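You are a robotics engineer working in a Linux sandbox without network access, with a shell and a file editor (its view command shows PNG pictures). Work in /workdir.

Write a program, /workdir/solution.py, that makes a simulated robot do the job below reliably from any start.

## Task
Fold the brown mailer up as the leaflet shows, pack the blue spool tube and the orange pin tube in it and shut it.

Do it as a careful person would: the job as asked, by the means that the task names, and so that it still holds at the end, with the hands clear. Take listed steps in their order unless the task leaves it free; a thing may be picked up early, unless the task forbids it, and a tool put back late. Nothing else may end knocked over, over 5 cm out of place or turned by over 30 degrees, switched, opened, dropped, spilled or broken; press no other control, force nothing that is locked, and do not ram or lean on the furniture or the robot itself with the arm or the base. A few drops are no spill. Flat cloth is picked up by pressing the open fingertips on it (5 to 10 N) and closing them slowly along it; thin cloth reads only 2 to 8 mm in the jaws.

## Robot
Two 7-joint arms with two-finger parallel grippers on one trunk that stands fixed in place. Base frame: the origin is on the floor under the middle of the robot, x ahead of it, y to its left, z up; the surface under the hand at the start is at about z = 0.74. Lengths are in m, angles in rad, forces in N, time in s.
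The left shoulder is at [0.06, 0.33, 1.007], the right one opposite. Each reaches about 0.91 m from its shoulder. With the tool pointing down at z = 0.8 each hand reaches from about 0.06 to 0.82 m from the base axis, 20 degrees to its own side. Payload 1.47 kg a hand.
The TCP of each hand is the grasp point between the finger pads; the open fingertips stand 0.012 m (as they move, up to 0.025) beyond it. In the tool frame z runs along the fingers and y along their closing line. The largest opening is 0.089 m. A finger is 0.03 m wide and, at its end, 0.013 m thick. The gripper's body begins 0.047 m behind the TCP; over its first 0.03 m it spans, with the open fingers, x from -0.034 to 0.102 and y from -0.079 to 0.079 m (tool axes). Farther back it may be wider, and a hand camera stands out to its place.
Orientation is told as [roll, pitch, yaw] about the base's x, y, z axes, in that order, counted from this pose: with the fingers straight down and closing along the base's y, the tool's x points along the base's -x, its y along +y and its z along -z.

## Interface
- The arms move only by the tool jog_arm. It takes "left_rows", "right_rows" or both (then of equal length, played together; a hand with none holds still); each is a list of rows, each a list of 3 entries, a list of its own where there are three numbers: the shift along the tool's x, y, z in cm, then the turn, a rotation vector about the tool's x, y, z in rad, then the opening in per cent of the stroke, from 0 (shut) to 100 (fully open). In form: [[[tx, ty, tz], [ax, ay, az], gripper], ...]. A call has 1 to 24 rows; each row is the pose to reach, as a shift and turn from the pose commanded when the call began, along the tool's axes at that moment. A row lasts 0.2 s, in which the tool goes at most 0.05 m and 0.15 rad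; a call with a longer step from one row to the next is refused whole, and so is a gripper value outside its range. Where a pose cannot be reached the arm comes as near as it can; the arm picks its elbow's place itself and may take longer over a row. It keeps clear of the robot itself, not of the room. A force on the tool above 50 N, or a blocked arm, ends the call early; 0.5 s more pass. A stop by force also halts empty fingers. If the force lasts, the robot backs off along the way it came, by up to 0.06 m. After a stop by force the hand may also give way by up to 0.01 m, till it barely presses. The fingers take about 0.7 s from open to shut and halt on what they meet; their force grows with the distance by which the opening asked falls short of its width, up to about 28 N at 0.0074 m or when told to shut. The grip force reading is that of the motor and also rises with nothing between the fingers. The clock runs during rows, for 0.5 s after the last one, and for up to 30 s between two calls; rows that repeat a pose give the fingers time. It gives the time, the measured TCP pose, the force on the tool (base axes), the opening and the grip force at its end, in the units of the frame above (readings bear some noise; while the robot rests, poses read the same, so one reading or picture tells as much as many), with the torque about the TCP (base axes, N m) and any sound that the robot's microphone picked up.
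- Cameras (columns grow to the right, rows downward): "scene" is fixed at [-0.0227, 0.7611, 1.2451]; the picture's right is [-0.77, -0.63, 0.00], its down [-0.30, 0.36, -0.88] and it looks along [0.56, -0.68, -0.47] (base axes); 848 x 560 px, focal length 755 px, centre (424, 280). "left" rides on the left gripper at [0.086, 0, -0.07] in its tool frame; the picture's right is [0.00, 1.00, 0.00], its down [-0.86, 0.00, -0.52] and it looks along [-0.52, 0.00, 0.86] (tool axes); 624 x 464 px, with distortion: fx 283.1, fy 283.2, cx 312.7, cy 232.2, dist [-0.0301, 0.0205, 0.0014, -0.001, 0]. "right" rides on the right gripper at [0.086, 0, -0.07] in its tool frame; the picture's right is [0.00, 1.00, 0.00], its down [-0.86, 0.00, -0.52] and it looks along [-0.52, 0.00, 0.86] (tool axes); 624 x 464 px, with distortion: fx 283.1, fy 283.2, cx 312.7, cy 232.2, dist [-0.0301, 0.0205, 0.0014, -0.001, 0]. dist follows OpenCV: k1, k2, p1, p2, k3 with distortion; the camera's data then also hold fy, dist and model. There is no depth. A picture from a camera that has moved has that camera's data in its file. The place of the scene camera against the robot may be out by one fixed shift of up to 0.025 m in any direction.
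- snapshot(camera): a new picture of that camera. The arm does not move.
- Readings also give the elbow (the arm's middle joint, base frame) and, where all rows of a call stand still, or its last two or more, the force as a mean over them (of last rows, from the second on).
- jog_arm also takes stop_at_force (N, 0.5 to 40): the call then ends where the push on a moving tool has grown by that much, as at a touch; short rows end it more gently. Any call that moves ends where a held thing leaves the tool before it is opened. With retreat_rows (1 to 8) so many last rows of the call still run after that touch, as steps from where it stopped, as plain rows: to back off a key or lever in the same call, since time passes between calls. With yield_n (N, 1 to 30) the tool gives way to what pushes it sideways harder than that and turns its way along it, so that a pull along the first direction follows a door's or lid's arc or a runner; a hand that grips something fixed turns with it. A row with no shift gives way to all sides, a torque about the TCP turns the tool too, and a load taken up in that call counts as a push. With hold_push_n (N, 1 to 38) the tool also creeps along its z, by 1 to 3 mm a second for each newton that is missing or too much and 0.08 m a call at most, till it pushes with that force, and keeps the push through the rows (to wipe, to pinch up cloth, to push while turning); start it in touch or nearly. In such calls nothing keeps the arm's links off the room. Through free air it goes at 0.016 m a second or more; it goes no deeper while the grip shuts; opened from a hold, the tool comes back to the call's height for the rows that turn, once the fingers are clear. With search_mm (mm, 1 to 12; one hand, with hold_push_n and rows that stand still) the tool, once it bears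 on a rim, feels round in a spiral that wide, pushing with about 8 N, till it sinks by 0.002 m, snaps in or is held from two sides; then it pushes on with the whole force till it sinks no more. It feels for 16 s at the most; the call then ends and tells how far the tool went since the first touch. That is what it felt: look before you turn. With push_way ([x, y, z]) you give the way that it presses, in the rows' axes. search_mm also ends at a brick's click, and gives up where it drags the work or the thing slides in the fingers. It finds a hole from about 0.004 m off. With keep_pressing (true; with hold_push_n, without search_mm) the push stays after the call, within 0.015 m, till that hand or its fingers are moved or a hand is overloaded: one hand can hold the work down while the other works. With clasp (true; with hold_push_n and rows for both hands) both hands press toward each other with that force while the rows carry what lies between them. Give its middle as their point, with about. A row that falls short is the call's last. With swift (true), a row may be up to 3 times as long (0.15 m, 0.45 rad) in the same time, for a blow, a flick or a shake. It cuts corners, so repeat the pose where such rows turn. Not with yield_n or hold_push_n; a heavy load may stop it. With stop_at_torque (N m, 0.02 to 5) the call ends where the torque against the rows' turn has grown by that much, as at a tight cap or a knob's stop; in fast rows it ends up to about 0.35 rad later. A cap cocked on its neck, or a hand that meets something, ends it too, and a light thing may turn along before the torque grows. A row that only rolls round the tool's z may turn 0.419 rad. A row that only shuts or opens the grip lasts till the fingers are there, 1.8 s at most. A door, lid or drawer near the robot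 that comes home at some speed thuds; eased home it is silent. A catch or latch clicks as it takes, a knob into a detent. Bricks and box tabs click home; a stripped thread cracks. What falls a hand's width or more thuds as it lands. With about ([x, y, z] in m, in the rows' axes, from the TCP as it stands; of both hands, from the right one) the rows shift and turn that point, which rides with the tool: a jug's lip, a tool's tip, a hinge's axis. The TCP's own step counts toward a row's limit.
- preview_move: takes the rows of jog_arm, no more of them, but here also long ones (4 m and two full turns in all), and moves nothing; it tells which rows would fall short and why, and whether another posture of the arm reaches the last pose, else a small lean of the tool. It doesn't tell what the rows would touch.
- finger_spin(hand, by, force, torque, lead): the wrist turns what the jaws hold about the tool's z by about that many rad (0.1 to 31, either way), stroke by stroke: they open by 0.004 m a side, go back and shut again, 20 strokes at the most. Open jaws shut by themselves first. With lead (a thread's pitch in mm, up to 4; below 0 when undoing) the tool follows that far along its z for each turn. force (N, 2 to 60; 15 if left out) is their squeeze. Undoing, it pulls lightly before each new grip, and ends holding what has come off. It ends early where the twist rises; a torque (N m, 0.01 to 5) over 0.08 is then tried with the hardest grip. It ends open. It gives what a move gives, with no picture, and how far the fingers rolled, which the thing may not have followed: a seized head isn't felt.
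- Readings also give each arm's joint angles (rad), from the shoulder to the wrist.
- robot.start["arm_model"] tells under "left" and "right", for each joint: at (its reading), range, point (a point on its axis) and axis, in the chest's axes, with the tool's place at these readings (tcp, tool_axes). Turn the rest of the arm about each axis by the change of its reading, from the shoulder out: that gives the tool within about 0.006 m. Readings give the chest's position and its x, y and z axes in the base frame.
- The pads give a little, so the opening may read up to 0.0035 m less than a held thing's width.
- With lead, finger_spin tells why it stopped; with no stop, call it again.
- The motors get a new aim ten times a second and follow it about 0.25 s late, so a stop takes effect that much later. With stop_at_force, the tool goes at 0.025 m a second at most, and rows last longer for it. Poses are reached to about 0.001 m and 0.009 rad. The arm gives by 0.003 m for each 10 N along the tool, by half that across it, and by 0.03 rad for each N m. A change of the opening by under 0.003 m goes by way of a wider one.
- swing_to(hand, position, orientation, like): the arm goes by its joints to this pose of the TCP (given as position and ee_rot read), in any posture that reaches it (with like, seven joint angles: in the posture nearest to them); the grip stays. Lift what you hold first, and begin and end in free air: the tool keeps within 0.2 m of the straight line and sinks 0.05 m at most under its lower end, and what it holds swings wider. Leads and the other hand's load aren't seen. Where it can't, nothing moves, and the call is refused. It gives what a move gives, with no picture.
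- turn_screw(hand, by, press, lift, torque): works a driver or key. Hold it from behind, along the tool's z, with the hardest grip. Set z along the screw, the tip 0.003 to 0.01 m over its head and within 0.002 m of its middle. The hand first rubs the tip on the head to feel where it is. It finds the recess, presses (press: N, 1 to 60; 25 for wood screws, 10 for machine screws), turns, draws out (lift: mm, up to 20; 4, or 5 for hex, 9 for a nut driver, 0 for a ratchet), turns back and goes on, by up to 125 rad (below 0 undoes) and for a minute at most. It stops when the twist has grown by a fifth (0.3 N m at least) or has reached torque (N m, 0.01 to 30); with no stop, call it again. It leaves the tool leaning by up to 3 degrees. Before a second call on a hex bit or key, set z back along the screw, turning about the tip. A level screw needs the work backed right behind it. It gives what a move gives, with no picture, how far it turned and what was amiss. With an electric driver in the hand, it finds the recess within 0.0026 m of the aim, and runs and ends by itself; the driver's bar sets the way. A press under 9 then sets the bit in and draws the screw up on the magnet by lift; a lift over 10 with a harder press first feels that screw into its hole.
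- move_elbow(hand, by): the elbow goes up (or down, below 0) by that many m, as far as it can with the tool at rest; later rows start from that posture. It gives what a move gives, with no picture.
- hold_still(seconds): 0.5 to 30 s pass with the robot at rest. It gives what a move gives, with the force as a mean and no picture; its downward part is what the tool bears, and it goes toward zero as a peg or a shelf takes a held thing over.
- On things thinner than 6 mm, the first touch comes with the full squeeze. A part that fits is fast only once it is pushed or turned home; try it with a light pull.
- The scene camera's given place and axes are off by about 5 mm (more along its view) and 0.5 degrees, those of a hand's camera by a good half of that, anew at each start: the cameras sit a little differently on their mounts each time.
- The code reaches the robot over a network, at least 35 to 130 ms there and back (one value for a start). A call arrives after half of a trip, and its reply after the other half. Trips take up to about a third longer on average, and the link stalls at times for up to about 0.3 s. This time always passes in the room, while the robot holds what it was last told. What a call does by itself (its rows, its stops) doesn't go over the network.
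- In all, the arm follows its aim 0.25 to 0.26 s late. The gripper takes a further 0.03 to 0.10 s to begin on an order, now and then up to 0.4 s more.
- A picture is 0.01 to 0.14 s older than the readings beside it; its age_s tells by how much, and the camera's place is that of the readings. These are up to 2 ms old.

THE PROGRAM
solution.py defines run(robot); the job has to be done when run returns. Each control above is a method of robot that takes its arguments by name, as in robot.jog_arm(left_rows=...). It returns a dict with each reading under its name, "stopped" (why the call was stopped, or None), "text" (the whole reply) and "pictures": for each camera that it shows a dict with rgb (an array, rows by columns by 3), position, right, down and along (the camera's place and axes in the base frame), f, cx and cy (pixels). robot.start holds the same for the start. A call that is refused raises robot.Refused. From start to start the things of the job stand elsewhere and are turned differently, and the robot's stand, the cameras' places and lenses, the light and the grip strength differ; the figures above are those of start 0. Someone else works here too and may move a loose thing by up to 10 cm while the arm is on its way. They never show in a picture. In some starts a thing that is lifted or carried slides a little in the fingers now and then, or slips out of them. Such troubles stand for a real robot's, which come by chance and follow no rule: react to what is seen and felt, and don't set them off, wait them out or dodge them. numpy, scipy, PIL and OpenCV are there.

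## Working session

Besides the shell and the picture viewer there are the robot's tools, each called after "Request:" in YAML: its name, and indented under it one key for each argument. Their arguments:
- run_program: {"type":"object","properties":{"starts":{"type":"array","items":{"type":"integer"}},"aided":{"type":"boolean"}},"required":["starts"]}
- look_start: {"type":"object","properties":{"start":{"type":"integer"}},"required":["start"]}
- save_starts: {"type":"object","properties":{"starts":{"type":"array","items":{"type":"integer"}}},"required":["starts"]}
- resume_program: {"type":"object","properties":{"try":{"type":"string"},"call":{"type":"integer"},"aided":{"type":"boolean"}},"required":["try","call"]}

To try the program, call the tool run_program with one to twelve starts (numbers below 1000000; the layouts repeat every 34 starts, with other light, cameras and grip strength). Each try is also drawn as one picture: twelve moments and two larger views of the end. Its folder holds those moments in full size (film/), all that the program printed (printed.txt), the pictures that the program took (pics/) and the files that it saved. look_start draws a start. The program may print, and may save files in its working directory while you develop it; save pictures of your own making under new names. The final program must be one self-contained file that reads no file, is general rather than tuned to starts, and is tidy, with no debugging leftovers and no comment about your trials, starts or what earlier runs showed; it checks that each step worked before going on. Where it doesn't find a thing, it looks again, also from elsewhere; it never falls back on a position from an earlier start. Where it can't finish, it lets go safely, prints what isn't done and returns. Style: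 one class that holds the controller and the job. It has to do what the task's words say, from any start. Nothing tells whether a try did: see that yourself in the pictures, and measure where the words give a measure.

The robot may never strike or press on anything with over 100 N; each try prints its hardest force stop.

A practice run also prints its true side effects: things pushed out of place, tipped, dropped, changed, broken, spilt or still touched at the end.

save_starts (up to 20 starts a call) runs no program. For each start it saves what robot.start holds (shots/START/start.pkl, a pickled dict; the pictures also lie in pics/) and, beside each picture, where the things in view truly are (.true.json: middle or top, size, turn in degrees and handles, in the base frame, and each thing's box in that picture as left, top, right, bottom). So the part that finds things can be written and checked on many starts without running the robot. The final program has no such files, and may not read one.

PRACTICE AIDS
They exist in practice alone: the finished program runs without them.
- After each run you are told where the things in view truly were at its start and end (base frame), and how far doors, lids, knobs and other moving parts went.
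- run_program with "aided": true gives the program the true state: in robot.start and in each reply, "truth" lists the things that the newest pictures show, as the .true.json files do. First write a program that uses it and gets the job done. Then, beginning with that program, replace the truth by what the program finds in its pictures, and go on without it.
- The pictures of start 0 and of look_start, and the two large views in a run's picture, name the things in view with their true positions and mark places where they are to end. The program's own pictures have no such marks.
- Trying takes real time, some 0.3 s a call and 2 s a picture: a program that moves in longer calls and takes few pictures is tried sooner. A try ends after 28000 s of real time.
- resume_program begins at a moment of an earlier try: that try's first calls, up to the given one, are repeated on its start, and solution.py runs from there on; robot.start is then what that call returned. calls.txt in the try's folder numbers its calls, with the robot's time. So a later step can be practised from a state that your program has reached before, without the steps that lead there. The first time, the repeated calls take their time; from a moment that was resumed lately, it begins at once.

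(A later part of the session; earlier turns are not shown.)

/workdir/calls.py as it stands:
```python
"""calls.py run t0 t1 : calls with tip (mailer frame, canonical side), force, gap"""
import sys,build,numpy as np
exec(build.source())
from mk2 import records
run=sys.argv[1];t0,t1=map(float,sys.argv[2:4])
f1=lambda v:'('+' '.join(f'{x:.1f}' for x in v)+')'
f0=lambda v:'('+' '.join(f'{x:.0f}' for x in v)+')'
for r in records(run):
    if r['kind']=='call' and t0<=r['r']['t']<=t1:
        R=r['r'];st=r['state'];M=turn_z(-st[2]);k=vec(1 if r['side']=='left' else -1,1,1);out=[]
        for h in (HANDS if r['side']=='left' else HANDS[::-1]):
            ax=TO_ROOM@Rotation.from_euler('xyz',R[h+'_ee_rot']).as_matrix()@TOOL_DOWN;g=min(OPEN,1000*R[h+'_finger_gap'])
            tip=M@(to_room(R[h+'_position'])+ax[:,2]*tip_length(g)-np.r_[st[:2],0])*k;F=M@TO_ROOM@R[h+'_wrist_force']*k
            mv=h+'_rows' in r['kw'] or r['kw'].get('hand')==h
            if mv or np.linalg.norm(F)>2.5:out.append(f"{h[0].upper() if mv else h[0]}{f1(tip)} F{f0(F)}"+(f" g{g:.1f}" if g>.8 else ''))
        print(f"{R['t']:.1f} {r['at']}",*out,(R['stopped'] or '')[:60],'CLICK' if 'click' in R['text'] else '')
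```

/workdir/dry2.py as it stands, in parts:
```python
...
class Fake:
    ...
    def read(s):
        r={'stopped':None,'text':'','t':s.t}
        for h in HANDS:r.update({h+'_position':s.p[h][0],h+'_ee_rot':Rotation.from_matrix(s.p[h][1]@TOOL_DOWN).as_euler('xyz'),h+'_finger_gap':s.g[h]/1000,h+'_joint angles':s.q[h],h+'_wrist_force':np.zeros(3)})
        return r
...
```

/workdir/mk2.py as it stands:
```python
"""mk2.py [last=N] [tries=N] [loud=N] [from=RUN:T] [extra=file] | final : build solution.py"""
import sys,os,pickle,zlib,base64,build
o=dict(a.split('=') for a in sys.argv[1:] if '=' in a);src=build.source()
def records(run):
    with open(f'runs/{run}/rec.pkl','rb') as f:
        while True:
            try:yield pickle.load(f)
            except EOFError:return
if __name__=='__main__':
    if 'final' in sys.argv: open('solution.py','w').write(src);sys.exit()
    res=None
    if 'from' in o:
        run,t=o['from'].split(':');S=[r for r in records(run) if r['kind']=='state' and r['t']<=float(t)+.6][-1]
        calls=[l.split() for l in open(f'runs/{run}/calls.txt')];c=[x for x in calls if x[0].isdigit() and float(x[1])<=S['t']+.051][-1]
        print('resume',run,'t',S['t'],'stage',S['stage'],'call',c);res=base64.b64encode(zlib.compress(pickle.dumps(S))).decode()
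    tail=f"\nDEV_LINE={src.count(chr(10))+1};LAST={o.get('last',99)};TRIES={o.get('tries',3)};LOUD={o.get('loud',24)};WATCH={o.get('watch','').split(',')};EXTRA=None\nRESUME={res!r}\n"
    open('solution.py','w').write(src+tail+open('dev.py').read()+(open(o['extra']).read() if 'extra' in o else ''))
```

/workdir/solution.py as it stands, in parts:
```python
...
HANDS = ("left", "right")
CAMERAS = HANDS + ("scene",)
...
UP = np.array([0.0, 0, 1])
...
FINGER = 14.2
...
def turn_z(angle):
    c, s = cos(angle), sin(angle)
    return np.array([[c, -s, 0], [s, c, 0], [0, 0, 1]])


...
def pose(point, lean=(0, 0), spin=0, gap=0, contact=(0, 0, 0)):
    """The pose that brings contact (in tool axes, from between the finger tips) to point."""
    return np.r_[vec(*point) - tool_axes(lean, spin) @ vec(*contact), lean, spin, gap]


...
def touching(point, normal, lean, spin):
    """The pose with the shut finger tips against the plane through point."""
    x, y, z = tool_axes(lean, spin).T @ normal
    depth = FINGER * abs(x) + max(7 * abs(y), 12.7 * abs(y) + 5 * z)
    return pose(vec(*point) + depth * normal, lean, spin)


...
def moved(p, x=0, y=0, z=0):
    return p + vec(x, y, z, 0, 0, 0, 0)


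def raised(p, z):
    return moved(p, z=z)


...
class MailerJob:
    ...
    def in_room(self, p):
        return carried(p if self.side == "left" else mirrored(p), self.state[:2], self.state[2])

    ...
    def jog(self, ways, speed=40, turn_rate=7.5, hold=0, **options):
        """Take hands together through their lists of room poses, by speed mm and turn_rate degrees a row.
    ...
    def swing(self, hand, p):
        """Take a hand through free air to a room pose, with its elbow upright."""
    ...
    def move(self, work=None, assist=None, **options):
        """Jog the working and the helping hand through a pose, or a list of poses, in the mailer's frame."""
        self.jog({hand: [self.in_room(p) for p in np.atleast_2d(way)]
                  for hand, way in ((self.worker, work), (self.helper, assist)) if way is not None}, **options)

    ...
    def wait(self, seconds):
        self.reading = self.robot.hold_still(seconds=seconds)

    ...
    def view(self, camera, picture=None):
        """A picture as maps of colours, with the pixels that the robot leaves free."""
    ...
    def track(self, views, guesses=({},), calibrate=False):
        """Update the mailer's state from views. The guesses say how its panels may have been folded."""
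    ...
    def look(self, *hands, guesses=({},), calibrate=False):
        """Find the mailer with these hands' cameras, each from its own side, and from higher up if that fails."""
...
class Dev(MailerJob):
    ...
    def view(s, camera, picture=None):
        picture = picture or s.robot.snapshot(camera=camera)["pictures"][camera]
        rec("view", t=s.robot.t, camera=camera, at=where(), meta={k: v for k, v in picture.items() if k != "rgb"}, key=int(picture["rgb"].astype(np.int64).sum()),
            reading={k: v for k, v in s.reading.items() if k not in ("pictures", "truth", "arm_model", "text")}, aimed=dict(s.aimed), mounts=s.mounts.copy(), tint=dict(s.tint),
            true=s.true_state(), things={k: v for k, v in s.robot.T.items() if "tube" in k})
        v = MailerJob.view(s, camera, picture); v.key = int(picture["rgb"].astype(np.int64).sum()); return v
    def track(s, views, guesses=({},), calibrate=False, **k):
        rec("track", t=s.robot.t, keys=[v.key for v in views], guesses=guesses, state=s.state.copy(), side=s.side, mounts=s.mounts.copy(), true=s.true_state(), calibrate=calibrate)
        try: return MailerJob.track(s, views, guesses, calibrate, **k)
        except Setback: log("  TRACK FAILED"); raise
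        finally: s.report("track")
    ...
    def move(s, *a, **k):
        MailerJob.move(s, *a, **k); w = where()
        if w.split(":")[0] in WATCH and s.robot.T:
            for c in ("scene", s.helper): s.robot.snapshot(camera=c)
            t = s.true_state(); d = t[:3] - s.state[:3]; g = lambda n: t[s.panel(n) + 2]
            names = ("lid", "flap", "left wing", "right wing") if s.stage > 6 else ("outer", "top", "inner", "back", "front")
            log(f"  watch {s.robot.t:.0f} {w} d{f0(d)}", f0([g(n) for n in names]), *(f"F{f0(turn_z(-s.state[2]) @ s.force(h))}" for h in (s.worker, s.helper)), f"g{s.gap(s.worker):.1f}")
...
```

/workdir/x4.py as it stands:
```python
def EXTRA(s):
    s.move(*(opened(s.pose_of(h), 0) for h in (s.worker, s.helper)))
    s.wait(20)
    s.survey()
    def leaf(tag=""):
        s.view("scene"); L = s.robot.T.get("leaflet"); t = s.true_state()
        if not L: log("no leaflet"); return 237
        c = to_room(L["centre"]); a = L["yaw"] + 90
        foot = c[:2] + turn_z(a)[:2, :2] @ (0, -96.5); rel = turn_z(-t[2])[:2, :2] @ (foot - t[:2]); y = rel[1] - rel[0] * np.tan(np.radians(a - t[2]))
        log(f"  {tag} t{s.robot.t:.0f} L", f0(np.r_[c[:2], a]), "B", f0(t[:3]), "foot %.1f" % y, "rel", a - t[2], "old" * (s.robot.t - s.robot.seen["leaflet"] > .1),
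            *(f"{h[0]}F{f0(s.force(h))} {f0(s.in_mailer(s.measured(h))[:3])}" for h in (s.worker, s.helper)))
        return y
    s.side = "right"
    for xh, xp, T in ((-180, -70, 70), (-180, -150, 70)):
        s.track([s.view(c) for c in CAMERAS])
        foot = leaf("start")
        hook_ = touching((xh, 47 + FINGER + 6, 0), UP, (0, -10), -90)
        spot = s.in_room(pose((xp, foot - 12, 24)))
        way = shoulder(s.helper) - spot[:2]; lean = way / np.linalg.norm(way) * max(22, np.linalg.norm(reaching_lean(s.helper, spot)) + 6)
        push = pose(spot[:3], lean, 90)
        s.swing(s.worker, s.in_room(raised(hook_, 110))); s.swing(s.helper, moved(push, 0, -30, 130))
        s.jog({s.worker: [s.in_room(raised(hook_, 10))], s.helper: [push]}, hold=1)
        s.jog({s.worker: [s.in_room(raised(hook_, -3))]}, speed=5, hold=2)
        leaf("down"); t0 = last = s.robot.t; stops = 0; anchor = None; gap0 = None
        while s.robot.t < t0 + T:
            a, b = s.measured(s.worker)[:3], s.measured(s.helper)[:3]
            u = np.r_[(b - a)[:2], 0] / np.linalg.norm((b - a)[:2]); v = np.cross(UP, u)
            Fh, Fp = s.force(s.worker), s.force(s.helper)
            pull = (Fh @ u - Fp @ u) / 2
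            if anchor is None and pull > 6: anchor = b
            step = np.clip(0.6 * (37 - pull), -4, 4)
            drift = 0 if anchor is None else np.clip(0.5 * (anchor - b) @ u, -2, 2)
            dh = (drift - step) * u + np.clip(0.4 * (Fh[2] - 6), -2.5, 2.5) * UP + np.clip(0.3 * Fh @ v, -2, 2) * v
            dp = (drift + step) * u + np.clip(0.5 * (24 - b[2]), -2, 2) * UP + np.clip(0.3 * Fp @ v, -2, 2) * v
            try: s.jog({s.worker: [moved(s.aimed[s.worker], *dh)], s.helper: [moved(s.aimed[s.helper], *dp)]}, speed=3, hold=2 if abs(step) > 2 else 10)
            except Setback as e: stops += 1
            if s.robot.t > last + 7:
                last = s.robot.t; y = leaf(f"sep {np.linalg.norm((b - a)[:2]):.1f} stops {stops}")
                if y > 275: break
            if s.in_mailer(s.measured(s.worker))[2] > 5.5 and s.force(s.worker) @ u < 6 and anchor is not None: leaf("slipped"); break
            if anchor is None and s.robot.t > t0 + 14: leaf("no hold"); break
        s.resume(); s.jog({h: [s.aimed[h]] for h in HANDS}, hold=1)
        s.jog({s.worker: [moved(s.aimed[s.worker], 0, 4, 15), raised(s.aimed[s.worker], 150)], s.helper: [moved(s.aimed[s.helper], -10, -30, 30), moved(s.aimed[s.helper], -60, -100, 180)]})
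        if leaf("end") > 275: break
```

Request:
run_program:
  starts: [0,14,22]
  aided: true

```text
start 0: the program ran to its end; ended at 79 s after 44 calls; force stops 1, the hardest at 50 N; side effects: none; picture: runs/052_start0/film.png
truly, at the start (base frame, m): brown mailer middle [0.44, 0.126, 0.742], turned -102.0 degrees; blue spool tube middle [0.382, 0.394, 0.753], turned 134.0 degrees; brown mailer inside top [0.444, 0.125, 0.743], turned -102.0 degrees; orange pin tube middle [0.481, -0.125, 0.753], turned 177.0 degrees; brown mailer left inner wall middle [0.478, 0.305, 0.742], turned to 0.1 degrees (shut 90.0, open 0.0); brown mailer left wall top middle [0.471, 0.273, 0.742], turned to -0.2 degrees (shut 90.0, open 0.0); brown mailer right inner wall middle [0.403, -0.053, 0.742], turned to 0.1 degrees (shut 90.0, open 0.0); brown mailer left outer wall middle [0.464, 0.241, 0.742], turned to -0.4 degrees (shut 90.0, open 0.0); brown mailer right wall top middle [0.409, -0.022, 0.742], turned to 0.1 degrees (shut 90.0, open 0.0); brown mailer right back ear middle [0.496, 0.004, 0.742], turned to 0.8 degrees (shut 90.0, open 0.0); brown mailer right outer wall middle [0.416, 0.01, 0.741], turned to 0.4 degrees (shut 90.0, open 0.0); brown mailer left front ear middle [0.384, 0.247, 0.742], turned to -0.0 degrees (shut 90.0, open 0.0); brown mailer left back ear middle [0.54, 0.215, 0.742], turned to -0.0 degrees (shut 90.0, open 0.0); brown mailer right lid wing middle [0.577, -0.004, 0.742], turned to 0.5 degrees (shut 90.0, open 0.0); brown mailer right front ear middle [0.34, 0.037, 0.742], turned to 0.6 degrees (shut 90.0, open 0.0); brown mailer back wall middle [0.52, 0.109, 0.742], turned to -0.0 degrees (shut 90.0,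 open 0.0)
truly, at the end (base frame, m): brown mailer middle [0.503, 0.101, 0.742], turned -94.0 degrees; blue spool tube middle [0.382, 0.394, 0.753], turned 134.0 degrees; brown mailer inside top [0.507, 0.1, 0.743], turned -94.0 degrees; orange pin tube middle [0.482, -0.128, 0.753], turned -180.0 degrees; brown mailer right inner wall middle [0.489, -0.082, 0.742], turned to 0.2 degrees (shut 90.0, open 0.0); brown mailer right wall top middle [0.491, -0.05, 0.742], turned to -0.1 degrees (shut 90.0, open 0.0); brown mailer right back ear middle [0.574, -0.013, 0.742], turned to 0.7 degrees (shut 90.0, open 0.0); brown mailer right outer wall middle [0.494, -0.017, 0.742], turned to -0.1 degrees (shut 90.0, open 0.0); brown mailer right lid wing middle [0.655, -0.01, 0.743], turned to 0.5 degrees (shut 90.0, open 0.0); leaflet middle [0.805, 0.036, 0.873], turned -94.0 degrees; brown mailer right front ear middle [0.415, 0.0, 0.742], turned to 0.5 degrees (shut 90.0, open 0.0); brown mailer lid middle [0.663, 0.088, 0.743], turned to 0.7 degrees (shut 90.0, open 0.0); brown mailer back wall middle [0.584, 0.094, 0.742], turned to 0.4 degrees (shut 90.0, open 0.0); brown mailer front wall middle [0.422, 0.107, 0.742], turned to 0.2 degrees (shut 90.0, open 0.0); brown mailer left lid wing middle [0.671, 0.186, 0.743], turned to -0.0 degrees (shut 90.0, open 0.0); brown mailer left back ear middle [0.59, 0.202, 0.742], turned to -0.0 degrees (shut 90.0, open 0.0)
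truly, parts that move: brown mailer left inner wall turns from 90 (shut) to 0 (open) degrees: 0.1 at the start, 0.1 to 0.3 on the way, 0.2 at the end; brown mailer left wall top turns from 90 (shut) to 0 (open) degrees: -0.2 at the start, -0.3 to 0.1 on the way, -0.1 at the end; brown mailer right inner wall turns from 90 (shut) to 0 (open) degrees: 0.1 at the start, -0.1 to 0.4 on the way, 0.2 at the end; brown mailer left outer wall turns from 90 (shut) to 0 (open) degrees: -0.4 at the start, -0.6 to 0.1 on the way, -0.1 at the end; brown mailer right wall top turns from 90 (shut) to 0 (open) degrees: 0.1 at the start, -0.4 to 0.1 on the way, -0.1 at the end; brown mailer right back ear turns from 90 (shut) to 0 (open) degrees: 0.8 at the start, 0.7 to 0.8 on the way, 0.7 at the end; brown mailer right outer wall turns from 90 (shut) to 0 (open) degrees: 0.4 at the start, -0.2 to 0.4 on the way, -0.1 at the end; brown mailer left front ear turns from 90 (shut) to 0 (open) degrees: -0 at the start, -0 to -0 on the way, -0 at the end
CRASH                               ~~~~~~~^^^^^^^^^^^^^^^^^^^^^^^^^^^^^^^^^^^^
  File "solution.py", line 632, in swing
    self.jog({hand: [p]})
    ~~~~~~~~^^^^^^^^^^^^^
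  File "solution.py", line 619, in jog
    raise Setback(self.reading["stopped"] or "out of reach")
<run_path>.Setback: out of reach

start 14: the program ran to its end; ended at 208 s after 143 calls; force stops 2, the hardest at 50 N; side effects: none; picture: runs/052_start14/film.png
truly, at the start (base frame, m): brown mailer middle [0.492, -0.027, 0.742], turned -88.0 degrees; blue spool tube middle [0.482, 0.264, 0.753], turned 66.0 degrees; brown mailer inside top [0.496, -0.027, 0.744], turned -88.0 degrees; orange pin tube middle [0.416, -0.441, 0.753], turned 117.0 degrees; brown mailer left inner wall middle [0.485, 0.155, 0.742], turned to 0.1 degrees (shut 90.0, open 0.0); brown mailer left wall top middle [0.487, 0.123, 0.742], turned to 0.1 degrees (shut 90.0, open 0.0); brown mailer left front ear middle [0.409, 0.077, 0.742], turned to 1.2 degrees (shut 90.0, open 0.0); brown mailer left outer wall middle [0.488, 0.09, 0.742], turned to 0.8 degrees (shut 90.0, open 0.0); brown mailer left back ear middle [0.568, 0.083, 0.742], turned to 0.6 degrees (shut 90.0, open 0.0); brown mailer front wall middle [0.412, -0.031, 0.742], turned to -0.0 degrees (shut 90.0, open 0.0); brown mailer left lid wing middle [0.649, 0.077, 0.742], turned to 0.6 degrees (shut 90.0, open 0.0); brown mailer back wall middle [0.574, -0.024, 0.742], turned to -0.0 degrees (shut 90.0, open 0.0); brown mailer right front ear middle [0.417, -0.138, 0.743], turned to -0.0 degrees (shut 90.0, open 0.0); brown mailer right inner wall middle [0.5, -0.21, 0.744], turned to -0.0 degrees (shut 90.0, open 0.0); brown mailer right wall top middle [0.498, -0.178, 0.743], turned to -0.1 degrees (shut 90.0, open 0.0); brown mailer right outer wall middle [0.497, -0.145, 0.743], turned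 to -0.4 degrees (shut 90.0, open 0.0)
truly, at the end (base frame, m): brown mailer middle [0.527, 0.03, 0.742], turned -100.0 degrees; blue spool tube middle [0.483, 0.264, 0.753], turned 66.0 degrees; brown mailer inside top [0.531, 0.03, 0.744], turned -100.0 degrees; orange pin tube middle [0.416, -0.441, 0.753], turned 117.0 degrees; brown mailer right inner wall middle [0.495, -0.15, 0.743], turned to 0.3 degrees (shut 90.0, open 0.0); brown mailer right wall top middle [0.501, -0.118, 0.743], turned to 0.0 degrees (shut 90.0, open 0.0); brown mailer right outer wall middle [0.506, -0.086, 0.743], turned to -0.2 degrees (shut 90.0, open 0.0); brown mailer right back ear middle [0.587, -0.089, 0.743], turned to -0.0 degrees (shut 90.0, open 0.0); brown mailer right front ear middle [0.43, -0.062, 0.743], turned to -0.0 degrees (shut 90.0, open 0.0); brown mailer right lid wing middle [0.668, -0.094, 0.743], turned to -0.0 degrees (shut 90.0, open 0.0); leaflet middle [0.876, -0.057, 0.873], turned -83.0 degrees; brown mailer lid middle [0.685, 0.003, 0.742], turned to 0.1 degrees (shut 90.0, open 0.0); brown mailer tuck flap middle [0.759, -0.01, 0.743], turned to 1.2 degrees (shut 90.0, open 0.0); brown mailer back wall middle [0.607, 0.017, 0.742], turned to -0.1 degrees (shut 90.0, open 0.0); brown mailer front wall middle [0.447, 0.044, 0.742], turned to 0.2 degrees (shut 90.0, open 0.0); brown mailer left lid wing middle [0.702, 0.1, 0.742], turned to 0.6 degrees (shut 90.0, open 0.0)
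truly, parts that move: brown mailer left inner wall turns from 90 (shut) to 0 (open) degrees: 0.1 at the start, 0.1 to 0.1 on the way, 0.1 at the end; brown mailer left wall top turns from 90 (shut) to 0 (open) degrees: 0.1 at the start, 0.1 to 0.1 on the way, 0.1 at the end; brown mailer left front ear turns from 90 (shut) to 0 (open) degrees: 1.2 at the start, 1.2 to 1.2 on the way, 1.2 at the end; brown mailer left outer wall turns from 90 (shut) to 0 (open) degrees: 0.8 at the start, 0.6 to 0.8 on the way, 0.6 at the end; brown mailer left back ear turns from 90 (shut) to 0 (open) degrees: 0.6 at the start, 0.6 to 0.6 on the way, 0.6 at the end; brown mailer front wall turns from 90 (shut) to 0 (open) degrees: -0 at the start, -0 to 0.2 on the way, 0.2 at the end; brown mailer left lid wing turns from 90 (shut) to 0 (open) degrees: 0.6 at the start, 0.6 to 0.6 on the way, 0.6 at the end; brown mailer back wall turns from 90 (shut) to 0 (open) degrees: -0 at the start, -0.5 to 0.4 on the way, -0.1 at the end

start 22: the program ran to its end; ended at 74 s after 45 calls; force stops 0; side effects: none; picture: runs/052_start22/film.png
truly, at the start (base frame, m): brown mailer middle [0.474, 0.183, 0.742], turned -119.0 degrees; blue spool tube middle [0.413, 0.409, 0.753], turned -59.0 degrees; brown mailer inside top [0.477, 0.181, 0.744], turned -119.0 degrees; orange pin tube middle [0.483, -0.335, 0.753], turned -20.0 degrees; brown mailer right back ear middle [0.491, 0.051, 0.742], turned to 0.9 degrees (shut 90.0, open 0.0); brown mailer right lid wing middle [0.566, 0.019, 0.742], turned to 0.6 degrees (shut 90.0, open 0.0); brown mailer right inner wall middle [0.385, 0.023, 0.742], turned to 0.1 degrees (shut 90.0, open 0.0); brown mailer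 right wall top middle [0.4, 0.051, 0.742], turned to 0.1 degrees (shut 90.0, open 0.0); brown mailer right outer wall middle [0.416, 0.08, 0.742], turned to 0.7 degrees (shut 90.0, open 0.0); brown mailer back wall middle [0.545, 0.144, 0.742], turned to -0.0 degrees (shut 90.0, open 0.0); brown mailer lid middle [0.614, 0.105, 0.743], turned to 0.2 degrees (shut 90.0, open 0.0); brown mailer right front ear middle [0.352, 0.128, 0.742], turned to 0.8 degrees (shut 90.0, open 0.0); brown mailer tuck flap middle [0.68, 0.069, 0.744], turned to 1.7 degrees (shut 90.0, open 0.0); brown mailer front wall middle [0.403, 0.222, 0.742], turned to -0.0 degrees (shut 90.0, open 0.0); leaflet middle [0.782, 0.045, 0.873], turned -101.0 degrees; brown mailer left front ear middle [0.456, 0.316, 0.743], turned to -0.0 degrees (shut 90.0, open 0.0)
truly, at the end (base frame, m): brown mailer middle [0.498, 0.132, 0.742], turned -105.0 degrees; blue spool tube middle [0.413, 0.409, 0.753], turned -59.0 degrees; brown mailer inside top [0.502, 0.131, 0.743], turned -105.0 degrees; orange pin tube middle [0.483, -0.335, 0.753], turned -20.0 degrees; brown mailer right inner wall middle [0.45, -0.044, 0.742], turned to 0.2 degrees (shut 90.0, open 0.0); brown mailer right wall top middle [0.458, -0.013, 0.742], turned to -0.0 degrees (shut 90.0, open 0.0); brown mailer right back ear middle [0.546, 0.008, 0.742], turned to 0.8 degrees (shut 90.0, open 0.0); brown mailer right outer wall middle [0.467, 0.019, 0.742], turned to 0.1 degrees (shut 90.0, open 0.0); brown mailer right lid wing middle [0.627, -0.005, 0.743], turned to 0.9 degrees (shut 90.0, open 0.0); brown mailer right front ear middle [0.393, 0.05, 0.742], turned to 0.7 degrees (shut 90.0, open 0.0); brown mailer lid middle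 [0.653, 0.09, 0.743], turned to 0.8 degrees (shut 90.0, open 0.0); brown mailer back wall middle [0.576, 0.111, 0.742], turned to 0.2 degrees (shut 90.0, open 0.0); leaflet middle [0.796, 0.051, 0.873], turned -103.0 degrees; brown mailer tuck flap middle [0.726, 0.07, 0.744], turned to 0.3 degrees (shut 90.0, open 0.0); brown mailer front wall middle [0.42, 0.154, 0.742], turned to 0.2 degrees (shut 90.0, open 0.0); brown mailer left lid wing middle [0.679, 0.185, 0.743], turned to -0.0 degrees (shut 90.0, open 0.0)
truly, parts that move: brown mailer right back ear turns from 90 (shut) to 0 (open) degrees: 0.9 at the start, 0.8 to 1.1 on the way, 0.8 at the end; brown mailer right lid wing turns from 90 (shut) to 0 (open) degrees: 0.6 at the start, 0.6 to 1 on the way, 0.9 at the end; brown mailer right inner wall turns from 90 (shut) to 0 (open) degrees: 0.1 at the start, 0 to 0.6 on the way, 0.2 at the end; brown mailer right wall top turns from 90 (shut) to 0 (open) degrees: 0.1 at the start, -0.6 to 0.2 on the way, -0 at the end; brown mailer right outer wall turns from 90 (shut) to 0 (open) degrees: 0.7 at the start, -0.1 to 0.8 on the way, 0.1 at the end; brown mailer back wall turns from 90 (shut) to 0 (open) degrees: -0 at the start, -0.1 to 0.4 on the way, 0.2 at the end; brown mailer lid turns from 90 (shut) to 0 (open) degrees: 0.2 at the start, 0.1 to 0.9 on the way, 0.8 at the end; brown mailer right front ear turns from 90 (shut) to 0 (open) degrees: 0.8 at the start, 0.7 to 0.9 on the way, 0.7 at the end
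CRASH                               ~~~~~~~^^^^^^^^^^^^^^^^^^^^^^^^^^^^^^^^^^^^
  File "solution.py", line 632, in swing
    self.jog({hand: [p]})
    ~~~~~~~~^^^^^^^^^^^^^
  File "solution.py", line 619, in jog
    raise Setback(self.reading["stopped"] or "out of reach")
<run_path>.Setback: out of reach
```

```bash
cd /workdir; for s in 0 14 22; do echo "== $s"; grep -v "tube\|edge\|File\|\^\|~~\|^    " runs/052_start$s/log.txt | cut -c1-170 | head -34; done; python3 calls.py 052_start0 46 66 | cut -c1-120
```

```text
== 0
  survey 42 (-103.8 458.6 -6.6) err(0.2 -1.4 0.4) sh0.93
  track 42 (-102.5 458.9 -6.3) err(0.5 -1.1 -0.3) sh0.92
no leaflet
  down t55 L (-31 775 -5) B (-100 473 -6) foot 210.4 rel 1.0  rF(1 -1 7) (-179 68 6) lF(-0 0 0) (-70 224 24)
  sep 219.8 stops 0 t63 L (-33 788 -4) B (-102 485 -6) foot 210.7 rel 2.0  rF(-0 -2 11) (-190 54 5) lF(2 -4 4) (-60 239 25)
   64 ? lF(-0 -0 1) g0.0 rF(1 -1 3) g0.0 stopped in row 3 (right hand): the force on the tool passed its limit at 50 N (the readings are from after the stop); the command
  sep 257.4 stops 1 t70 L (-36 804 -4) B (-101 502 -4) foot 209.3 rel 0.0  rF(1 -0 7) (-201 37 6) lF(0 -1 1) (-49 254 24)
  no hold t70 L (-36 804 -4) B (-101 502 -4) foot 209.3 rel 0.0  rF(1 -0 7) (-201 37 6) lF(0 -1 1) (-49 254 24)
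  end t74 L (-36 805 -4) B (-101 503 -4) foot 209.3 rel 0.0  rF(-1 -0 -0) (-201 37 155) lF(-0 0 0) (1 148 204)
  track 74 (-100.3 501.5 -4.4) err(0.7 -1.5 -0.4) sh0.80
  start t74 L (-36 805 -4) B (-101 503 -4) foot 209.3 rel 0.0  rF(-1 -0 -0) (-203 -13 155) lF(-0 0 0) (-5 105 204)
  REFUSED swing_to ? it found no way there; nothing moved
   79 ? lF(0 0 0) g0.0 rF(-1 -0 1) g0.0  left hand out of reach, approached as far as the arm can: row 4 (row 4: the arm would meet the other arm; short by 0.012 m and 0.
Traceback (most recent call last):
Refused: it found no way there; nothing moved

During handling of the above exception, another exception occurred:

Traceback (most recent call last):
<run_path>.Setback: out of reach

== end t=79 real=155
== 14
  survey 37 (28.8 491.8 2.1) err(1.8 -0.2 0.1) tilt1 sh0.94
  track 37 (28.9 491.9 2.1) err(1.9 -0.1 0.1) tilt1 sh0.93
no leaflet
  down t50 L (71 827 3) B (27 492 2) foot 235.8 rel 1.0  rF(1 -3 7) (-180 67 3) lF(-0 0 0) (-70 224 24)
  sep 212.6 stops 0 t57 L (76 824 2) B (27 490 1) foot 235.6 rel 1.0  rF(-6 10 2) (-187 58 3) lF(3 -10 4) (-65 234 25)
  sep 229.5 stops 0 t65 L (77 826 1) B (19 493 0) foot 235.5 rel 1.0  rF(-11 23 7) (-204 52 5) lF(12 -24 9) (-60 238 26)
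   67 ? lF(-1 0 -1) g0.0 rF(1 0 0) g0.0 stopped in row 3 (right hand): the force on the tool passed its limit at 50 N (the readings are from after the stop); the commande
  sep 282.4 stops 1 t73 L (61 855 0) B (0 522 -1) foot 236.5 rel 1.0  rF(-1 4 6) (-224 25 3) lF(-0 -0 0) (-43 253 23)
  sep 322.5 stops 1 t81 L (61 855 0) B (0 522 -1) foot 236.5 rel 1.0  rF(-1 3 6) (-243 3 3) lF(-0 0 -0) (-38 261 24)
  sep 361.7 stops 1 t89 L (59 859 0) B (-3 527 -1) foot 235.5 rel 1.0  rF(-2 3 6) (-262 -21 3) lF(1 -2 2) (-31 269 24)
  sep 401.0 stops 1 t97 L (57 866 -1) B (-8 535 -1) foot 235.6 rel 0.0  rF(-4 4 8) (-280 -43 3) lF(-0 -1 0) (-24 276 24)
  sep 443.3 stops 1 t105 L (55 872 -2) B (-14 543 -2) foot 234.7 rel 0.0  rF(-1 3 7) (-299 -67 3) lF(-0 0 -0) (-17 283 24)
  sep 481.8 stops 1 t113 L (53 878 -3) B (-19 550 -2) foot 234.9 rel -1.0  rF(-4 4 9) (-318 -89 3) lF(0 -1 1) (-10 290 24)
  end t123 L (51 883 -4) B (-25 557 -3) foot 234.0 rel -1.0  rF(1 -0 -0) (-334 -113 152) lF(0 1 -0) (58 198 205)
  track 123 (-22.9 557.1 -3.0) err(2.1 0.1 -0.0) tilt1 sh0.84
  start t123 L (51 883 -4) B (-25 557 -3) foot 234.0 rel -1.0  rF(1 -0 -0) (-397 -145 152) lF(0 1 -0) (21 129 205)
  REFUSED swing_to ? it found no way there; nothing moved
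  down t134 L (51 883 -4) B (-25 557 -3) foot 234.0 rel -1.0  rF(1 -2 4) (-180 68 3) lF(-0 0 -1) (-150 222 24)
  sep 175.5 stops 0 t141 L (57 882 -4) B (-22 557 -4) foot 233.2 rel 0.0  rF(-1 18 1) (-185 60 3) lF(0 -21 5) (-153 234 24)
  sep 179.9 stops 0 t148 L (60 884 -3) B (-23 557 -5) foot 234.5 rel 2.0  rF(-4 32 4) (-185 57 4) lF(6 -31 7) (-157 237 24)
  sep 187.3 stops 0 t155 L (60 882 -2) B (-23 552 -5) foot 236.5 rel 3.0  rF(-3 34 9) (-186 50 4) lF(7 -29 8) (-159 237 25)
  sep 193.7 stops 0 t162 L (60 879 -1) B (-24 547 -6) foot 237.8 rel 5.0  rF(-2 33 10) (-185 43 4) lF(8 -27 7) (-160 236 25)
  sep 199.5 stops 0 t170 L (61 878 0) B (-23 543 -6) foot 239.8 rel 6.0  rF(-3 42 3) (-187 38 4) lF(0 -43 14) (-163 237 25)
  sep 207.2 stops 0 t178 L (61 876 2) B (-24 538 -7) foot 241.3 rel 9.0  rF(-3 40 4) (-187 30 4) lF(-2 -44 16) (-165 238 25)
   184 ? lF(0 -3 2) g0.0 rF(-0 3 0) g0.0 stopped in row 4 (left hand): the force on the tool passed its limit at 50 N (the readings are from after the stop); the commande
  sep 213.1 stops 1 t186 L (62 875 3) B (-23 535 -8) foot 243.1 rel 11.0  rF(0 16 -0) (-189 25 6) lF(-3 -16 7) (-168 239 26)
  sep 220.2 stops 1 t195 L (69 874 3) B (-25 532 -10) foot 246.4 rel 13.0  rF(-2 30 6) (-188 16 5) lF(3 -29 12) (-174 240 26)
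   203 ? lF(6 -12 9) g1.9 rF(-0 8 16) g0.0  left hand out of reach, approached as far as the arm can: row 2 (row 2: the arm is stretched; short by 0.004 m and 0.0 rad)
  sep 250.9 stops 2 t203 L (61 874 6) B (-30 527 -10) foot 248.7 rel 16.0  rF(-0 8 16) (-186 -15 7) lF(6 -12 9) (-170 244 26)
  slipped t205 L (59 875 7) B (-31 527 -10) foot 248.8 rel 17.0  rF(2 6 17) (-187 -22 6) lF(4 -9 8) (-168 245 27)
  end t208 L (57 876 7) B (-30 527 -10) foot 250.2 rel 17.0  rF(-0 -1 0) (-188 -27 145) lF(-0 -0 1) (-108 147 197)
== end t=208 real=315
== 22
  survey 38 (-164.0 483.4 -24.0) err(-2.0 0.4 0.0) tilt1 sh0.93
  track 38 (-161.1 483.2 -23.2) err(-2.1 1.2 -0.2) tilt1 sh0.93
  start t38 L (-45 782 -11) B (-158 482 -23) foot 224.5 rel 12.0 old rF(1 0 0) (-175 75 220) lF(1 1 1) (100 -43 220)
  REFUSED swing_to ? it found no way there; nothing moved
  down t52 L (-48 781 -13) B (-149 482 -20) foot 219.2 rel 7.0  rF(3 -3 14) (-179 68 5) lF(-0 0 0) (-70 212 25)
  sep 213.4 stops 0 t59 L (-50 775 -14) B (-148 478 -19) foot 216.2 rel 5.0  rF(1 -3 11) (-191 52 5) lF(0 -3 2) (-60 227 25)
  sep 251.3 stops 0 t66 L (-51 795 -13) B (-138 496 -17) foot 214.9 rel 4.0  rF(0 0 6) (-205 35 6) lF(1 -2 3) (-46 243 24)
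  no hold t66 L (-51 795 -13) B (-138 496 -17) foot 214.9 rel 4.0  rF(0 0 6) (-205 35 6) lF(1 -2 3) (-46 243 24)
  end t70 L (-51 796 -13) B (-136 498 -16) foot 213.3 rel 3.0  rF(-0 -0 0) (-206 36 154) lF(-0 0 1) (-29 128 201)
  track 70 (-136.6 498.4 -15.8) err(-1.6 0.4 0.2) sh0.82
  start t70 L (-51 796 -13) B (-134 498 -16) foot 212.8 rel 3.0  rF(-0 -0 0) (-189 -12 154) lF(-0 0 1) (-26 101 201)
  REFUSED swing_to ? it found no way there; nothing moved
   74 ? lF(-0 -0 0) g0.0 rF(0 -0 -1) g0.0  left hand out of reach, approached as far as the arm can: row 2 (row 2: the arm would meet the other arm; short by 0.012 m and 
Traceback (most recent call last):
Refused: it found no way there; nothing moved

During handling of the above exception, another exception occurred:

Traceback (most recent call last):
<run_path>.Setback: out of reach

== end t=74 real=150
50.4 ? R(-180.0 66.8 112.6) F(0 0 0)  
51.9 ? L(-74.0 194.5 153.4) F(-1 1 -0)  
53.5 ? R(-179.7 68.0 14.0) F(0 -0 1) L(-69.6 224.9 23.2) F(0 -0 0)  
55.2 ? R(-179.3 68.5 5.5) F(-1 -1 7)  
56.9 ? R(-179.6 67.6 5.6) F(-0 2 7) L(-69.0 226.5 24.7) F(-1 -5 2)  
58.3 ? R(-182.6 63.5 5.6) F(-2 -1 10) L(-67.9 229.5 25.5) F(-2 -3 2)  
59.7 ? R(-185.5 58.4 5.8) F(0 1 4) L(-63.7 233.9 25.0) F(-2 -2 3)  
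61.1 ? R(-187.9 55.6 5.7) F(0 1 6) L(-62.8 236.3 25.1) F(-2 -6 5)  
62.6 ? R(-189.8 53.6 5.5) F(0 -2 11) L(-60.2 238.9 24.7) F(-2 -4 4)  
64.1 ? R(-191.4 49.8 5.6) F(-1 -1 3) L(-57.3 241.2 23.9) F(0 -0 1) stopped in row 3 (right hand): the force on the tool 
65.5 ? R(-194.1 46.6 5.7) F(-1 -2 8) L(-55.3 244.1 24.0) F(0 -0 0)  
```

```bash
cd /workdir; python3 - <<'EOF'
s=open('x4.py').read()
s=s.replace('''    s.side = "right"
    for xh, xp, T in ((-180, -70, 70), (-180, -150, 70)):
        s.track([s.view(c) for c in CAMERAS])
        foot = leaf("start")
        hook_ = touching((xh, 47 + FINGER + 6, 0), UP, (0, -10), -90)
        spot = s.in_room(pose((xp, foot - 12, 24)))''','''    for s.side, xh, xp, T in (("right", -172, -160, 90), ("left", -172, -160, 90)):
        s.look(*HANDS)
        foot = leaf("start")
        hook_ = touching((xh, 47 + FINGER + 16, 0), UP, (-12, -8), -90)
        spot = s.in_room(pose((xp, 185, 24)))''')
s=s.replace('''s.swing(s.worker, s.in_room(raised(hook_, 110))); s.swing(s.helper, moved(push, 0, -30, 130))
        s.jog({s.worker: [s.in_room(raised(hook_, 10))], s.helper: [push]}, hold=1)''','''s.swing(s.worker, s.in_room(moved(hook_, -110, -40, 110))); s.swing(s.helper, moved(push, 0, -10, 90))
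        s.jog({s.helper: [push]}, hold=1)
        s.jog({s.worker: [s.in_room(raised(hook_, 25)), s.in_room(raised(hook_, 10))]}, hold=1)''')
s=s.replace('''dh = (drift - step) * u''','''if anchor is None: drift = 0 if Fh @ u < 3 and Fp @ u > -3 else 4 if Fp @ u > -3 else -4 if Fh @ u < 3 else 0
            dh = (drift - step) * u''')
s=s.replace("t0 + 14","t0 + 25").replace("(37 - pull)","(35 - pull)").replace("> 5.5 and","> 6.8 and")
s=s.replace("u = np.r_[(b - a)[:2], 0] / np.linalg.norm((b - a)[:2])","u = turn_z(s.state[2])[:, 1]")
s=s.replace("moved(s.aimed[s.helper], -10, -30, 30), moved(s.aimed[s.helper], -60, -100, 180)]})","moved(s.aimed[s.helper], 0, -30, 30), moved(s.aimed[s.helper], 0, -40, 120)]})\n        s.move(pose((-280, 0, 200), (-10, 0), -60)); s.move(assist=pose((100, 50, 200), (10, 0), 90))")
s=s.replace("s.wait(20)","s.wait(10)")
open('x4.py','w').write(s)
EOF
python3 mk2.py extra=x4.py loud=60 && python3 -c "import ast;ast.parse(open('/workdir/solution.py').read())"
```

```text
(no output)
```

Request:
run_program:
  starts: [0,14,22]
  aided: true

```text
start 0: the program ran to its end; ended at 149 s after 92 calls; force stops 0; side effects: none; picture: runs/053_start0/film.png
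truly, at the start (base frame, m): brown mailer middle [0.44, 0.126, 0.742], turned -102.0 degrees; blue spool tube middle [0.382, 0.394, 0.753], turned 134.0 degrees; brown mailer inside top [0.444, 0.125, 0.743], turned -102.0 degrees; orange pin tube middle [0.481, -0.125, 0.753], turned 177.0 degrees; brown mailer left inner wall middle [0.478, 0.305, 0.742], turned to 0.1 degrees (shut 90.0, open 0.0); brown mailer left wall top middle [0.471, 0.273, 0.742], turned to -0.2 degrees (shut 90.0, open 0.0); brown mailer right inner wall middle [0.403, -0.053, 0.742], turned to 0.1 degrees (shut 90.0, open 0.0); brown mailer left outer wall middle [0.464, 0.241, 0.742], turned to -0.4 degrees (shut 90.0, open 0.0); brown mailer right wall top middle [0.409, -0.022, 0.742], turned to 0.1 degrees (shut 90.0, open 0.0); brown mailer right back ear middle [0.496, 0.004, 0.742], turned to 0.8 degrees (shut 90.0, open 0.0); brown mailer right outer wall middle [0.416, 0.01, 0.741], turned to 0.4 degrees (shut 90.0, open 0.0); brown mailer left front ear middle [0.384, 0.247, 0.742], turned to -0.0 degrees (shut 90.0, open 0.0); brown mailer left back ear middle [0.54, 0.215, 0.742], turned to -0.0 degrees (shut 90.0, open 0.0); brown mailer right lid wing middle [0.577, -0.004, 0.742], turned to 0.5 degrees (shut 90.0, open 0.0); brown mailer right front ear middle [0.34, 0.037, 0.742], turned to 0.6 degrees (shut 90.0, open 0.0); brown mailer back wall middle [0.52, 0.109, 0.742], turned to -0.0 degrees (shut 90.0, open 0.0)
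truly, at the end (base frame, m): brown mailer middle [0.529, 0.066, 0.742], turned -83.0 degrees; blue spool tube middle [0.382, 0.394, 0.753], turned 134.0 degrees; brown mailer inside top [0.533, 0.067, 0.743], turned -83.0 degrees; orange pin tube middle [0.49, -0.161, 0.753], turned 179.0 degrees; brown mailer right lid wing middle [0.7, -0.012, 0.743], turned to 0.9 degrees (shut 90.0, open 0.0); brown mailer right back ear middle [0.621, -0.031, 0.742], turned to 0.6 degrees (shut 90.0, open 0.0); leaflet middle [0.839, 0.052, 0.873], turned -83.0 degrees; brown mailer right inner wall middle [0.551, -0.115, 0.742], turned to 0.2 degrees (shut 90.0, open 0.0); brown mailer right wall top middle [0.547, -0.083, 0.742], turned to -0.1 degrees (shut 90.0, open 0.0); brown mailer right outer wall middle [0.543, -0.051, 0.742], turned to -0.0 degrees (shut 90.0, open 0.0); brown mailer lid middle [0.688, 0.086, 0.743], turned to 0.8 degrees (shut 90.0, open 0.0); brown mailer tuck flap middle [0.763, 0.095, 0.744], turned to 0.3 degrees (shut 90.0, open 0.0); brown mailer back wall middle [0.61, 0.076, 0.742], turned to 0.3 degrees (shut 90.0, open 0.0); brown mailer right front ear middle [0.463, -0.05, 0.742], turned to 0.4 degrees (shut 90.0, open 0.0); brown mailer front wall middle [0.449, 0.056, 0.742], turned to 0.2 degrees (shut 90.0, open 0.0); brown mailer left lid wing middle [0.676, 0.184, 0.743], turned to -1.1 degrees (shut 90.0, open 0.0)
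truly, parts that move: brown mailer left inner wall turns from 90 (shut) to 0 (open) degrees: 0.1 at the start, 0.1 to 0.3 on the way, 0.2 at the end; brown mailer left wall top turns from 90 (shut) to 0 (open) degrees: -0.2 at the start, -0.3 to 0.1 on the way, -0 at the end; brown mailer right inner wall turns from 90 (shut) to 0 (open) degrees: 0.1 at the start, -0.1 to 0.3 on the way, 0.2 at the end; brown mailer left outer wall turns from 90 (shut) to 0 (open) degrees: -0.4 at the start, -0.6 to 0.1 on the way, -0.1 at the end; brown mailer right wall top turns from 90 (shut) to 0 (open) degrees: 0.1 at the start, -0.3 to 0.1 on the way, -0.1 at the end; brown mailer right back ear turns from 90 (shut) to 0 (open) degrees: 0.8 at the start, 0.6 to 1.3 on the way, 0.6 at the end; brown mailer right outer wall turns from 90 (shut) to 0 (open) degrees: 0.4 at the start, -0.2 to 1 on the way, -0 at the end; brown mailer left front ear turns from 90 (shut) to 0 (open) degrees: -0 at the start, -0 to 0.1 on the way, 0.1 at the end
CRASH ^^^^^^^^^^^^^^^^^^^^^^^^^^^^^^^^^^^^^^^^^^^^^^^^^^^^^
  File "solution.py", line 619, in jog
    raise Setback(self.reading["stopped"] or "out of reach")
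<run_path>.Setback: stopped in row 6 (right hand): the arm was blocked (forearm on something outside); the commanded pose is now the measured one

start 14: the program ran to its end; ended at 40 s after 19 calls; force stops 0; side effects: none; picture: runs/053_start14/film.png
truly, at the start (base frame, m): brown mailer middle [0.492, -0.027, 0.742], turned -88.0 degrees; blue spool tube middle [0.482, 0.264, 0.753], turned 66.0 degrees; brown mailer inside top [0.496, -0.027, 0.744], turned -88.0 degrees; orange pin tube middle [0.416, -0.441, 0.753], turned 117.0 degrees; brown mailer left inner wall middle [0.485, 0.155, 0.742], turned to 0.1 degrees (shut 90.0, open 0.0); brown mailer left wall top middle [0.487, 0.123, 0.742], turned to 0.1 degrees (shut 90.0, open 0.0); brown mailer left front ear middle [0.409, 0.077, 0.742], turned to 1.2 degrees (shut 90.0, open 0.0); brown mailer left outer wall middle [0.488, 0.09, 0.742], turned to 0.8 degrees (shut 90.0, open 0.0); brown mailer left back ear middle [0.568, 0.083, 0.742], turned to 0.6 degrees (shut 90.0, open 0.0); brown mailer front wall middle [0.412, -0.031, 0.742], turned to -0.0 degrees (shut 90.0, open 0.0); brown mailer left lid wing middle [0.649, 0.077, 0.742], turned to 0.6 degrees (shut 90.0, open 0.0); brown mailer back wall middle [0.574, -0.024, 0.742], turned to -0.0 degrees (shut 90.0, open 0.0); brown mailer right front ear middle [0.417, -0.138, 0.743], turned to -0.0 degrees (shut 90.0, open 0.0); brown mailer right inner wall middle [0.5, -0.21, 0.744], turned to -0.0 degrees (shut 90.0, open 0.0); brown mailer right wall top middle [0.498, -0.178, 0.743], turned to -0.1 degrees (shut 90.0, open 0.0); brown mailer right outer wall middle [0.497, -0.145, 0.743], turned to -0.4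 degrees (shut 90.0, open 0.0)
truly, at the end (base frame, m): brown mailer middle [0.492, -0.027, 0.742], turned -88.0 degrees; blue spool tube middle [0.482, 0.264, 0.753], turned 66.0 degrees; brown mailer inside top [0.496, -0.027, 0.744], turned -88.0 degrees; orange pin tube middle [0.416, -0.441, 0.753], turned 117.0 degrees; brown mailer right inner wall middle [0.5, -0.21, 0.744], turned to -0.0 degrees (shut 90.0, open 0.0); brown mailer right wall top middle [0.498, -0.178, 0.743], turned to -0.1 degrees (shut 90.0, open 0.0); brown mailer left inner wall middle [0.485, 0.155, 0.742], turned to 0.1 degrees (shut 90.0, open 0.0); brown mailer left wall top middle [0.487, 0.123, 0.742], turned to 0.1 degrees (shut 90.0, open 0.0); brown mailer left outer wall middle [0.488, 0.09, 0.742], turned to 0.8 degrees (shut 90.0, open 0.0); brown mailer right outer wall middle [0.497, -0.145, 0.743], turned to -0.4 degrees (shut 90.0, open 0.0); brown mailer left front ear middle [0.409, 0.077, 0.742], turned to 1.2 degrees (shut 90.0, open 0.0); brown mailer left back ear middle [0.568, 0.083, 0.742], turned to 0.6 degrees (shut 90.0, open 0.0); brown mailer right front ear middle [0.417, -0.138, 0.743], turned to -0.0 degrees (shut 90.0, open 0.0); brown mailer right back ear middle [0.576, -0.132, 0.743], turned to -0.0 degrees (shut 90.0, open 0.0); brown mailer left lid wing middle [0.649, 0.077, 0.742], turned to 0.6 degrees (shut 90.0, open 0.0); brown mailer front wall middle [0.412, -0.031, 0.742], turned to -0.0 degrees (shut 90.0, open 0.0)
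truly, parts that move: brown mailer left inner wall turns from 90 (shut) to 0 (open) degrees: 0.1 at the start, 0.1 to 0.1 on the way, 0.1 at the end; brown mailer left wall top turns from 90 (shut) to 0 (open) degrees: 0.1 at the start, 0.1 to 0.1 on the way, 0.1 at the end; brown mailer left front ear turns from 90 (shut) to 0 (open) degrees: 1.2 at the start, 1.2 to 1.2 on the way, 1.2 at the end; brown mailer left outer wall turns from 90 (shut) to 0 (open) degrees: 0.8 at the start, 0.8 to 0.8 on the way, 0.8 at the end; brown mailer left back ear turns from 90 (shut) to 0 (open) degrees: 0.6 at the start, 0.6 to 0.6 on the way, 0.6 at the end; brown mailer front wall turns from 90 (shut) to 0 (open) degrees: -0 at the start, -0 to -0 on the way, -0 at the end; brown mailer left lid wing turns from 90 (shut) to 0 (open) degrees: 0.6 at the start, 0.6 to 0.6 on the way, 0.6 at the end; brown mailer back wall turns from 90 (shut) to 0 (open) degrees: -0 at the start, -0 to -0 on the way, -0 at the end
CRASH )); s.swing(s.helper, moved(push, 0, -10, 90))
    ~~~~~~~^^^^^^^^^^^^^^^^^^^^^^^^^^^^^^^^^^^^^^^^^^^^^^^^^^^
  File "solution.py", line 637, in swing
    raise Setback(self.reading["stopped"])
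<run_path>.Setback: stopped (right hand): the arm was blocked; the commanded pose is now the measured one

start 22: the program ran to its end; ended at 46 s after 22 calls; force stops 0; side effects: none; picture: runs/053_start22/film.png
truly, at the start (base frame, m): brown mailer middle [0.474, 0.183, 0.742], turned -119.0 degrees; blue spool tube middle [0.413, 0.409, 0.753], turned -59.0 degrees; brown mailer inside top [0.477, 0.181, 0.744], turned -119.0 degrees; orange pin tube middle [0.483, -0.335, 0.753], turned -20.0 degrees; brown mailer right back ear middle [0.491, 0.051, 0.742], turned to 0.9 degrees (shut 90.0, open 0.0); brown mailer right lid wing middle [0.566, 0.019, 0.742], turned to 0.6 degrees (shut 90.0, open 0.0); brown mailer right inner wall middle [0.385, 0.023, 0.742], turned to 0.1 degrees (shut 90.0, open 0.0); brown mailer right wall top middle [0.4, 0.051, 0.742], turned to 0.1 degrees (shut 90.0, open 0.0); brown mailer right outer wall middle [0.416, 0.08, 0.742], turned to 0.7 degrees (shut 90.0, open 0.0); brown mailer back wall middle [0.545, 0.144, 0.742], turned to -0.0 degrees (shut 90.0, open 0.0); brown mailer lid middle [0.614, 0.105, 0.743], turned to 0.2 degrees (shut 90.0, open 0.0); brown mailer right front ear middle [0.352, 0.128, 0.742], turned to 0.8 degrees (shut 90.0, open 0.0); brown mailer tuck flap middle [0.68, 0.069, 0.744], turned to 1.7 degrees (shut 90.0, open 0.0); brown mailer front wall middle [0.403, 0.222, 0.742], turned to -0.0 degrees (shut 90.0, open 0.0); leaflet middle [0.782, 0.045, 0.873], turned -101.0 degrees; brown mailer left front ear middle [0.456, 0.316, 0.743], turned to -0.0 degrees (shut 90.0, open 0.0)
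truly, at the end (base frame, m): brown mailer middle [0.482, 0.154, 0.742], turned -112.0 degrees; blue spool tube middle [0.413, 0.409, 0.753], turned -59.0 degrees; brown mailer inside top [0.486, 0.152, 0.744], turned -112.0 degrees; orange pin tube middle [0.483, -0.335, 0.753], turned -20.0 degrees; brown mailer right lid wing middle [0.595, 0.003, 0.742], turned to 0.9 degrees (shut 90.0, open 0.0); brown mailer right back ear middle [0.516, 0.025, 0.742], turned to 0.9 degrees (shut 90.0, open 0.0); brown mailer right inner wall middle [0.414, -0.016, 0.742], turned to 0.1 degrees (shut 90.0, open 0.0); brown mailer right wall top middle [0.426, 0.014, 0.742], turned to 0.1 degrees (shut 90.0, open 0.0); brown mailer right outer wall middle [0.438, 0.044, 0.742], turned to 0.5 degrees (shut 90.0, open 0.0); brown mailer lid middle [0.631, 0.094, 0.743], turned to 0.5 degrees (shut 90.0, open 0.0); brown mailer tuck flap middle [0.701, 0.066, 0.744], turned to 2.2 degrees (shut 90.0, open 0.0); brown mailer back wall middle [0.558, 0.124, 0.742], turned to 0.0 degrees (shut 90.0, open 0.0); brown mailer right front ear middle [0.368, 0.084, 0.742], turned to 0.7 degrees (shut 90.0, open 0.0); leaflet middle [0.782, 0.048, 0.873], turned -102.0 degrees; brown mailer left lid wing middle [0.668, 0.185, 0.743], turned to -0.0 degrees (shut 90.0, open 0.0); brown mailer front wall middle [0.407, 0.184, 0.742], turned to 0.2 degrees (shut 90.0, open 0.0)
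truly, parts that move: brown mailer right back ear turns from 90 (shut) to 0 (open) degrees: 0.9 at the start, 0.9 to 1.1 on the way, 0.9 at the end; brown mailer right lid wing turns from 90 (shut) to 0 (open) degrees: 0.6 at the start, 0.6 to 1 on the way, 0.9 at the end; brown mailer right inner wall turns from 90 (shut) to 0 (open) degrees: 0.1 at the start, 0 to 0.1 on the way, 0.1 at the end; brown mailer right wall top turns from 90 (shut) to 0 (open) degrees: 0.1 at the start, 0 to 0.1 on the way, 0.1 at the end; brown mailer right outer wall turns from 90 (shut) to 0 (open) degrees: 0.7 at the start, 0.5 to 0.9 on the way, 0.5 at the end; brown mailer back wall turns from 90 (shut) to 0 (open) degrees: -0 at the start, -0.1 to -0 on the way, 0 at the end; brown mailer lid turns from 90 (shut) to 0 (open) degrees: 0.2 at the start, 0.1 to 0.6 on the way, 0.5 at the end; brown mailer right front ear turns from 90 (shut) to 0 (open) degrees: 0.8 at the start, 0.7 to 1 on the way, 0.7 at the end
CRASH er: [s.in_room(raised(hook_, 25)), s.in_room(raised(hook_, 10))]}, hold=1)
    ~~~~~^^^^^^^^^^^^^^^^^^^^^^^^^^^^^^^^^^^^^^^^^^^^^^^^^^^^^^^^^^^^^^^^^^^^^^^^^^^^^^^^^^
  File "solution.py", line 619, in jog
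    raise Setback(self.reading["stopped"] or "out of reach")
<run_path>.Setback: out of reach
```

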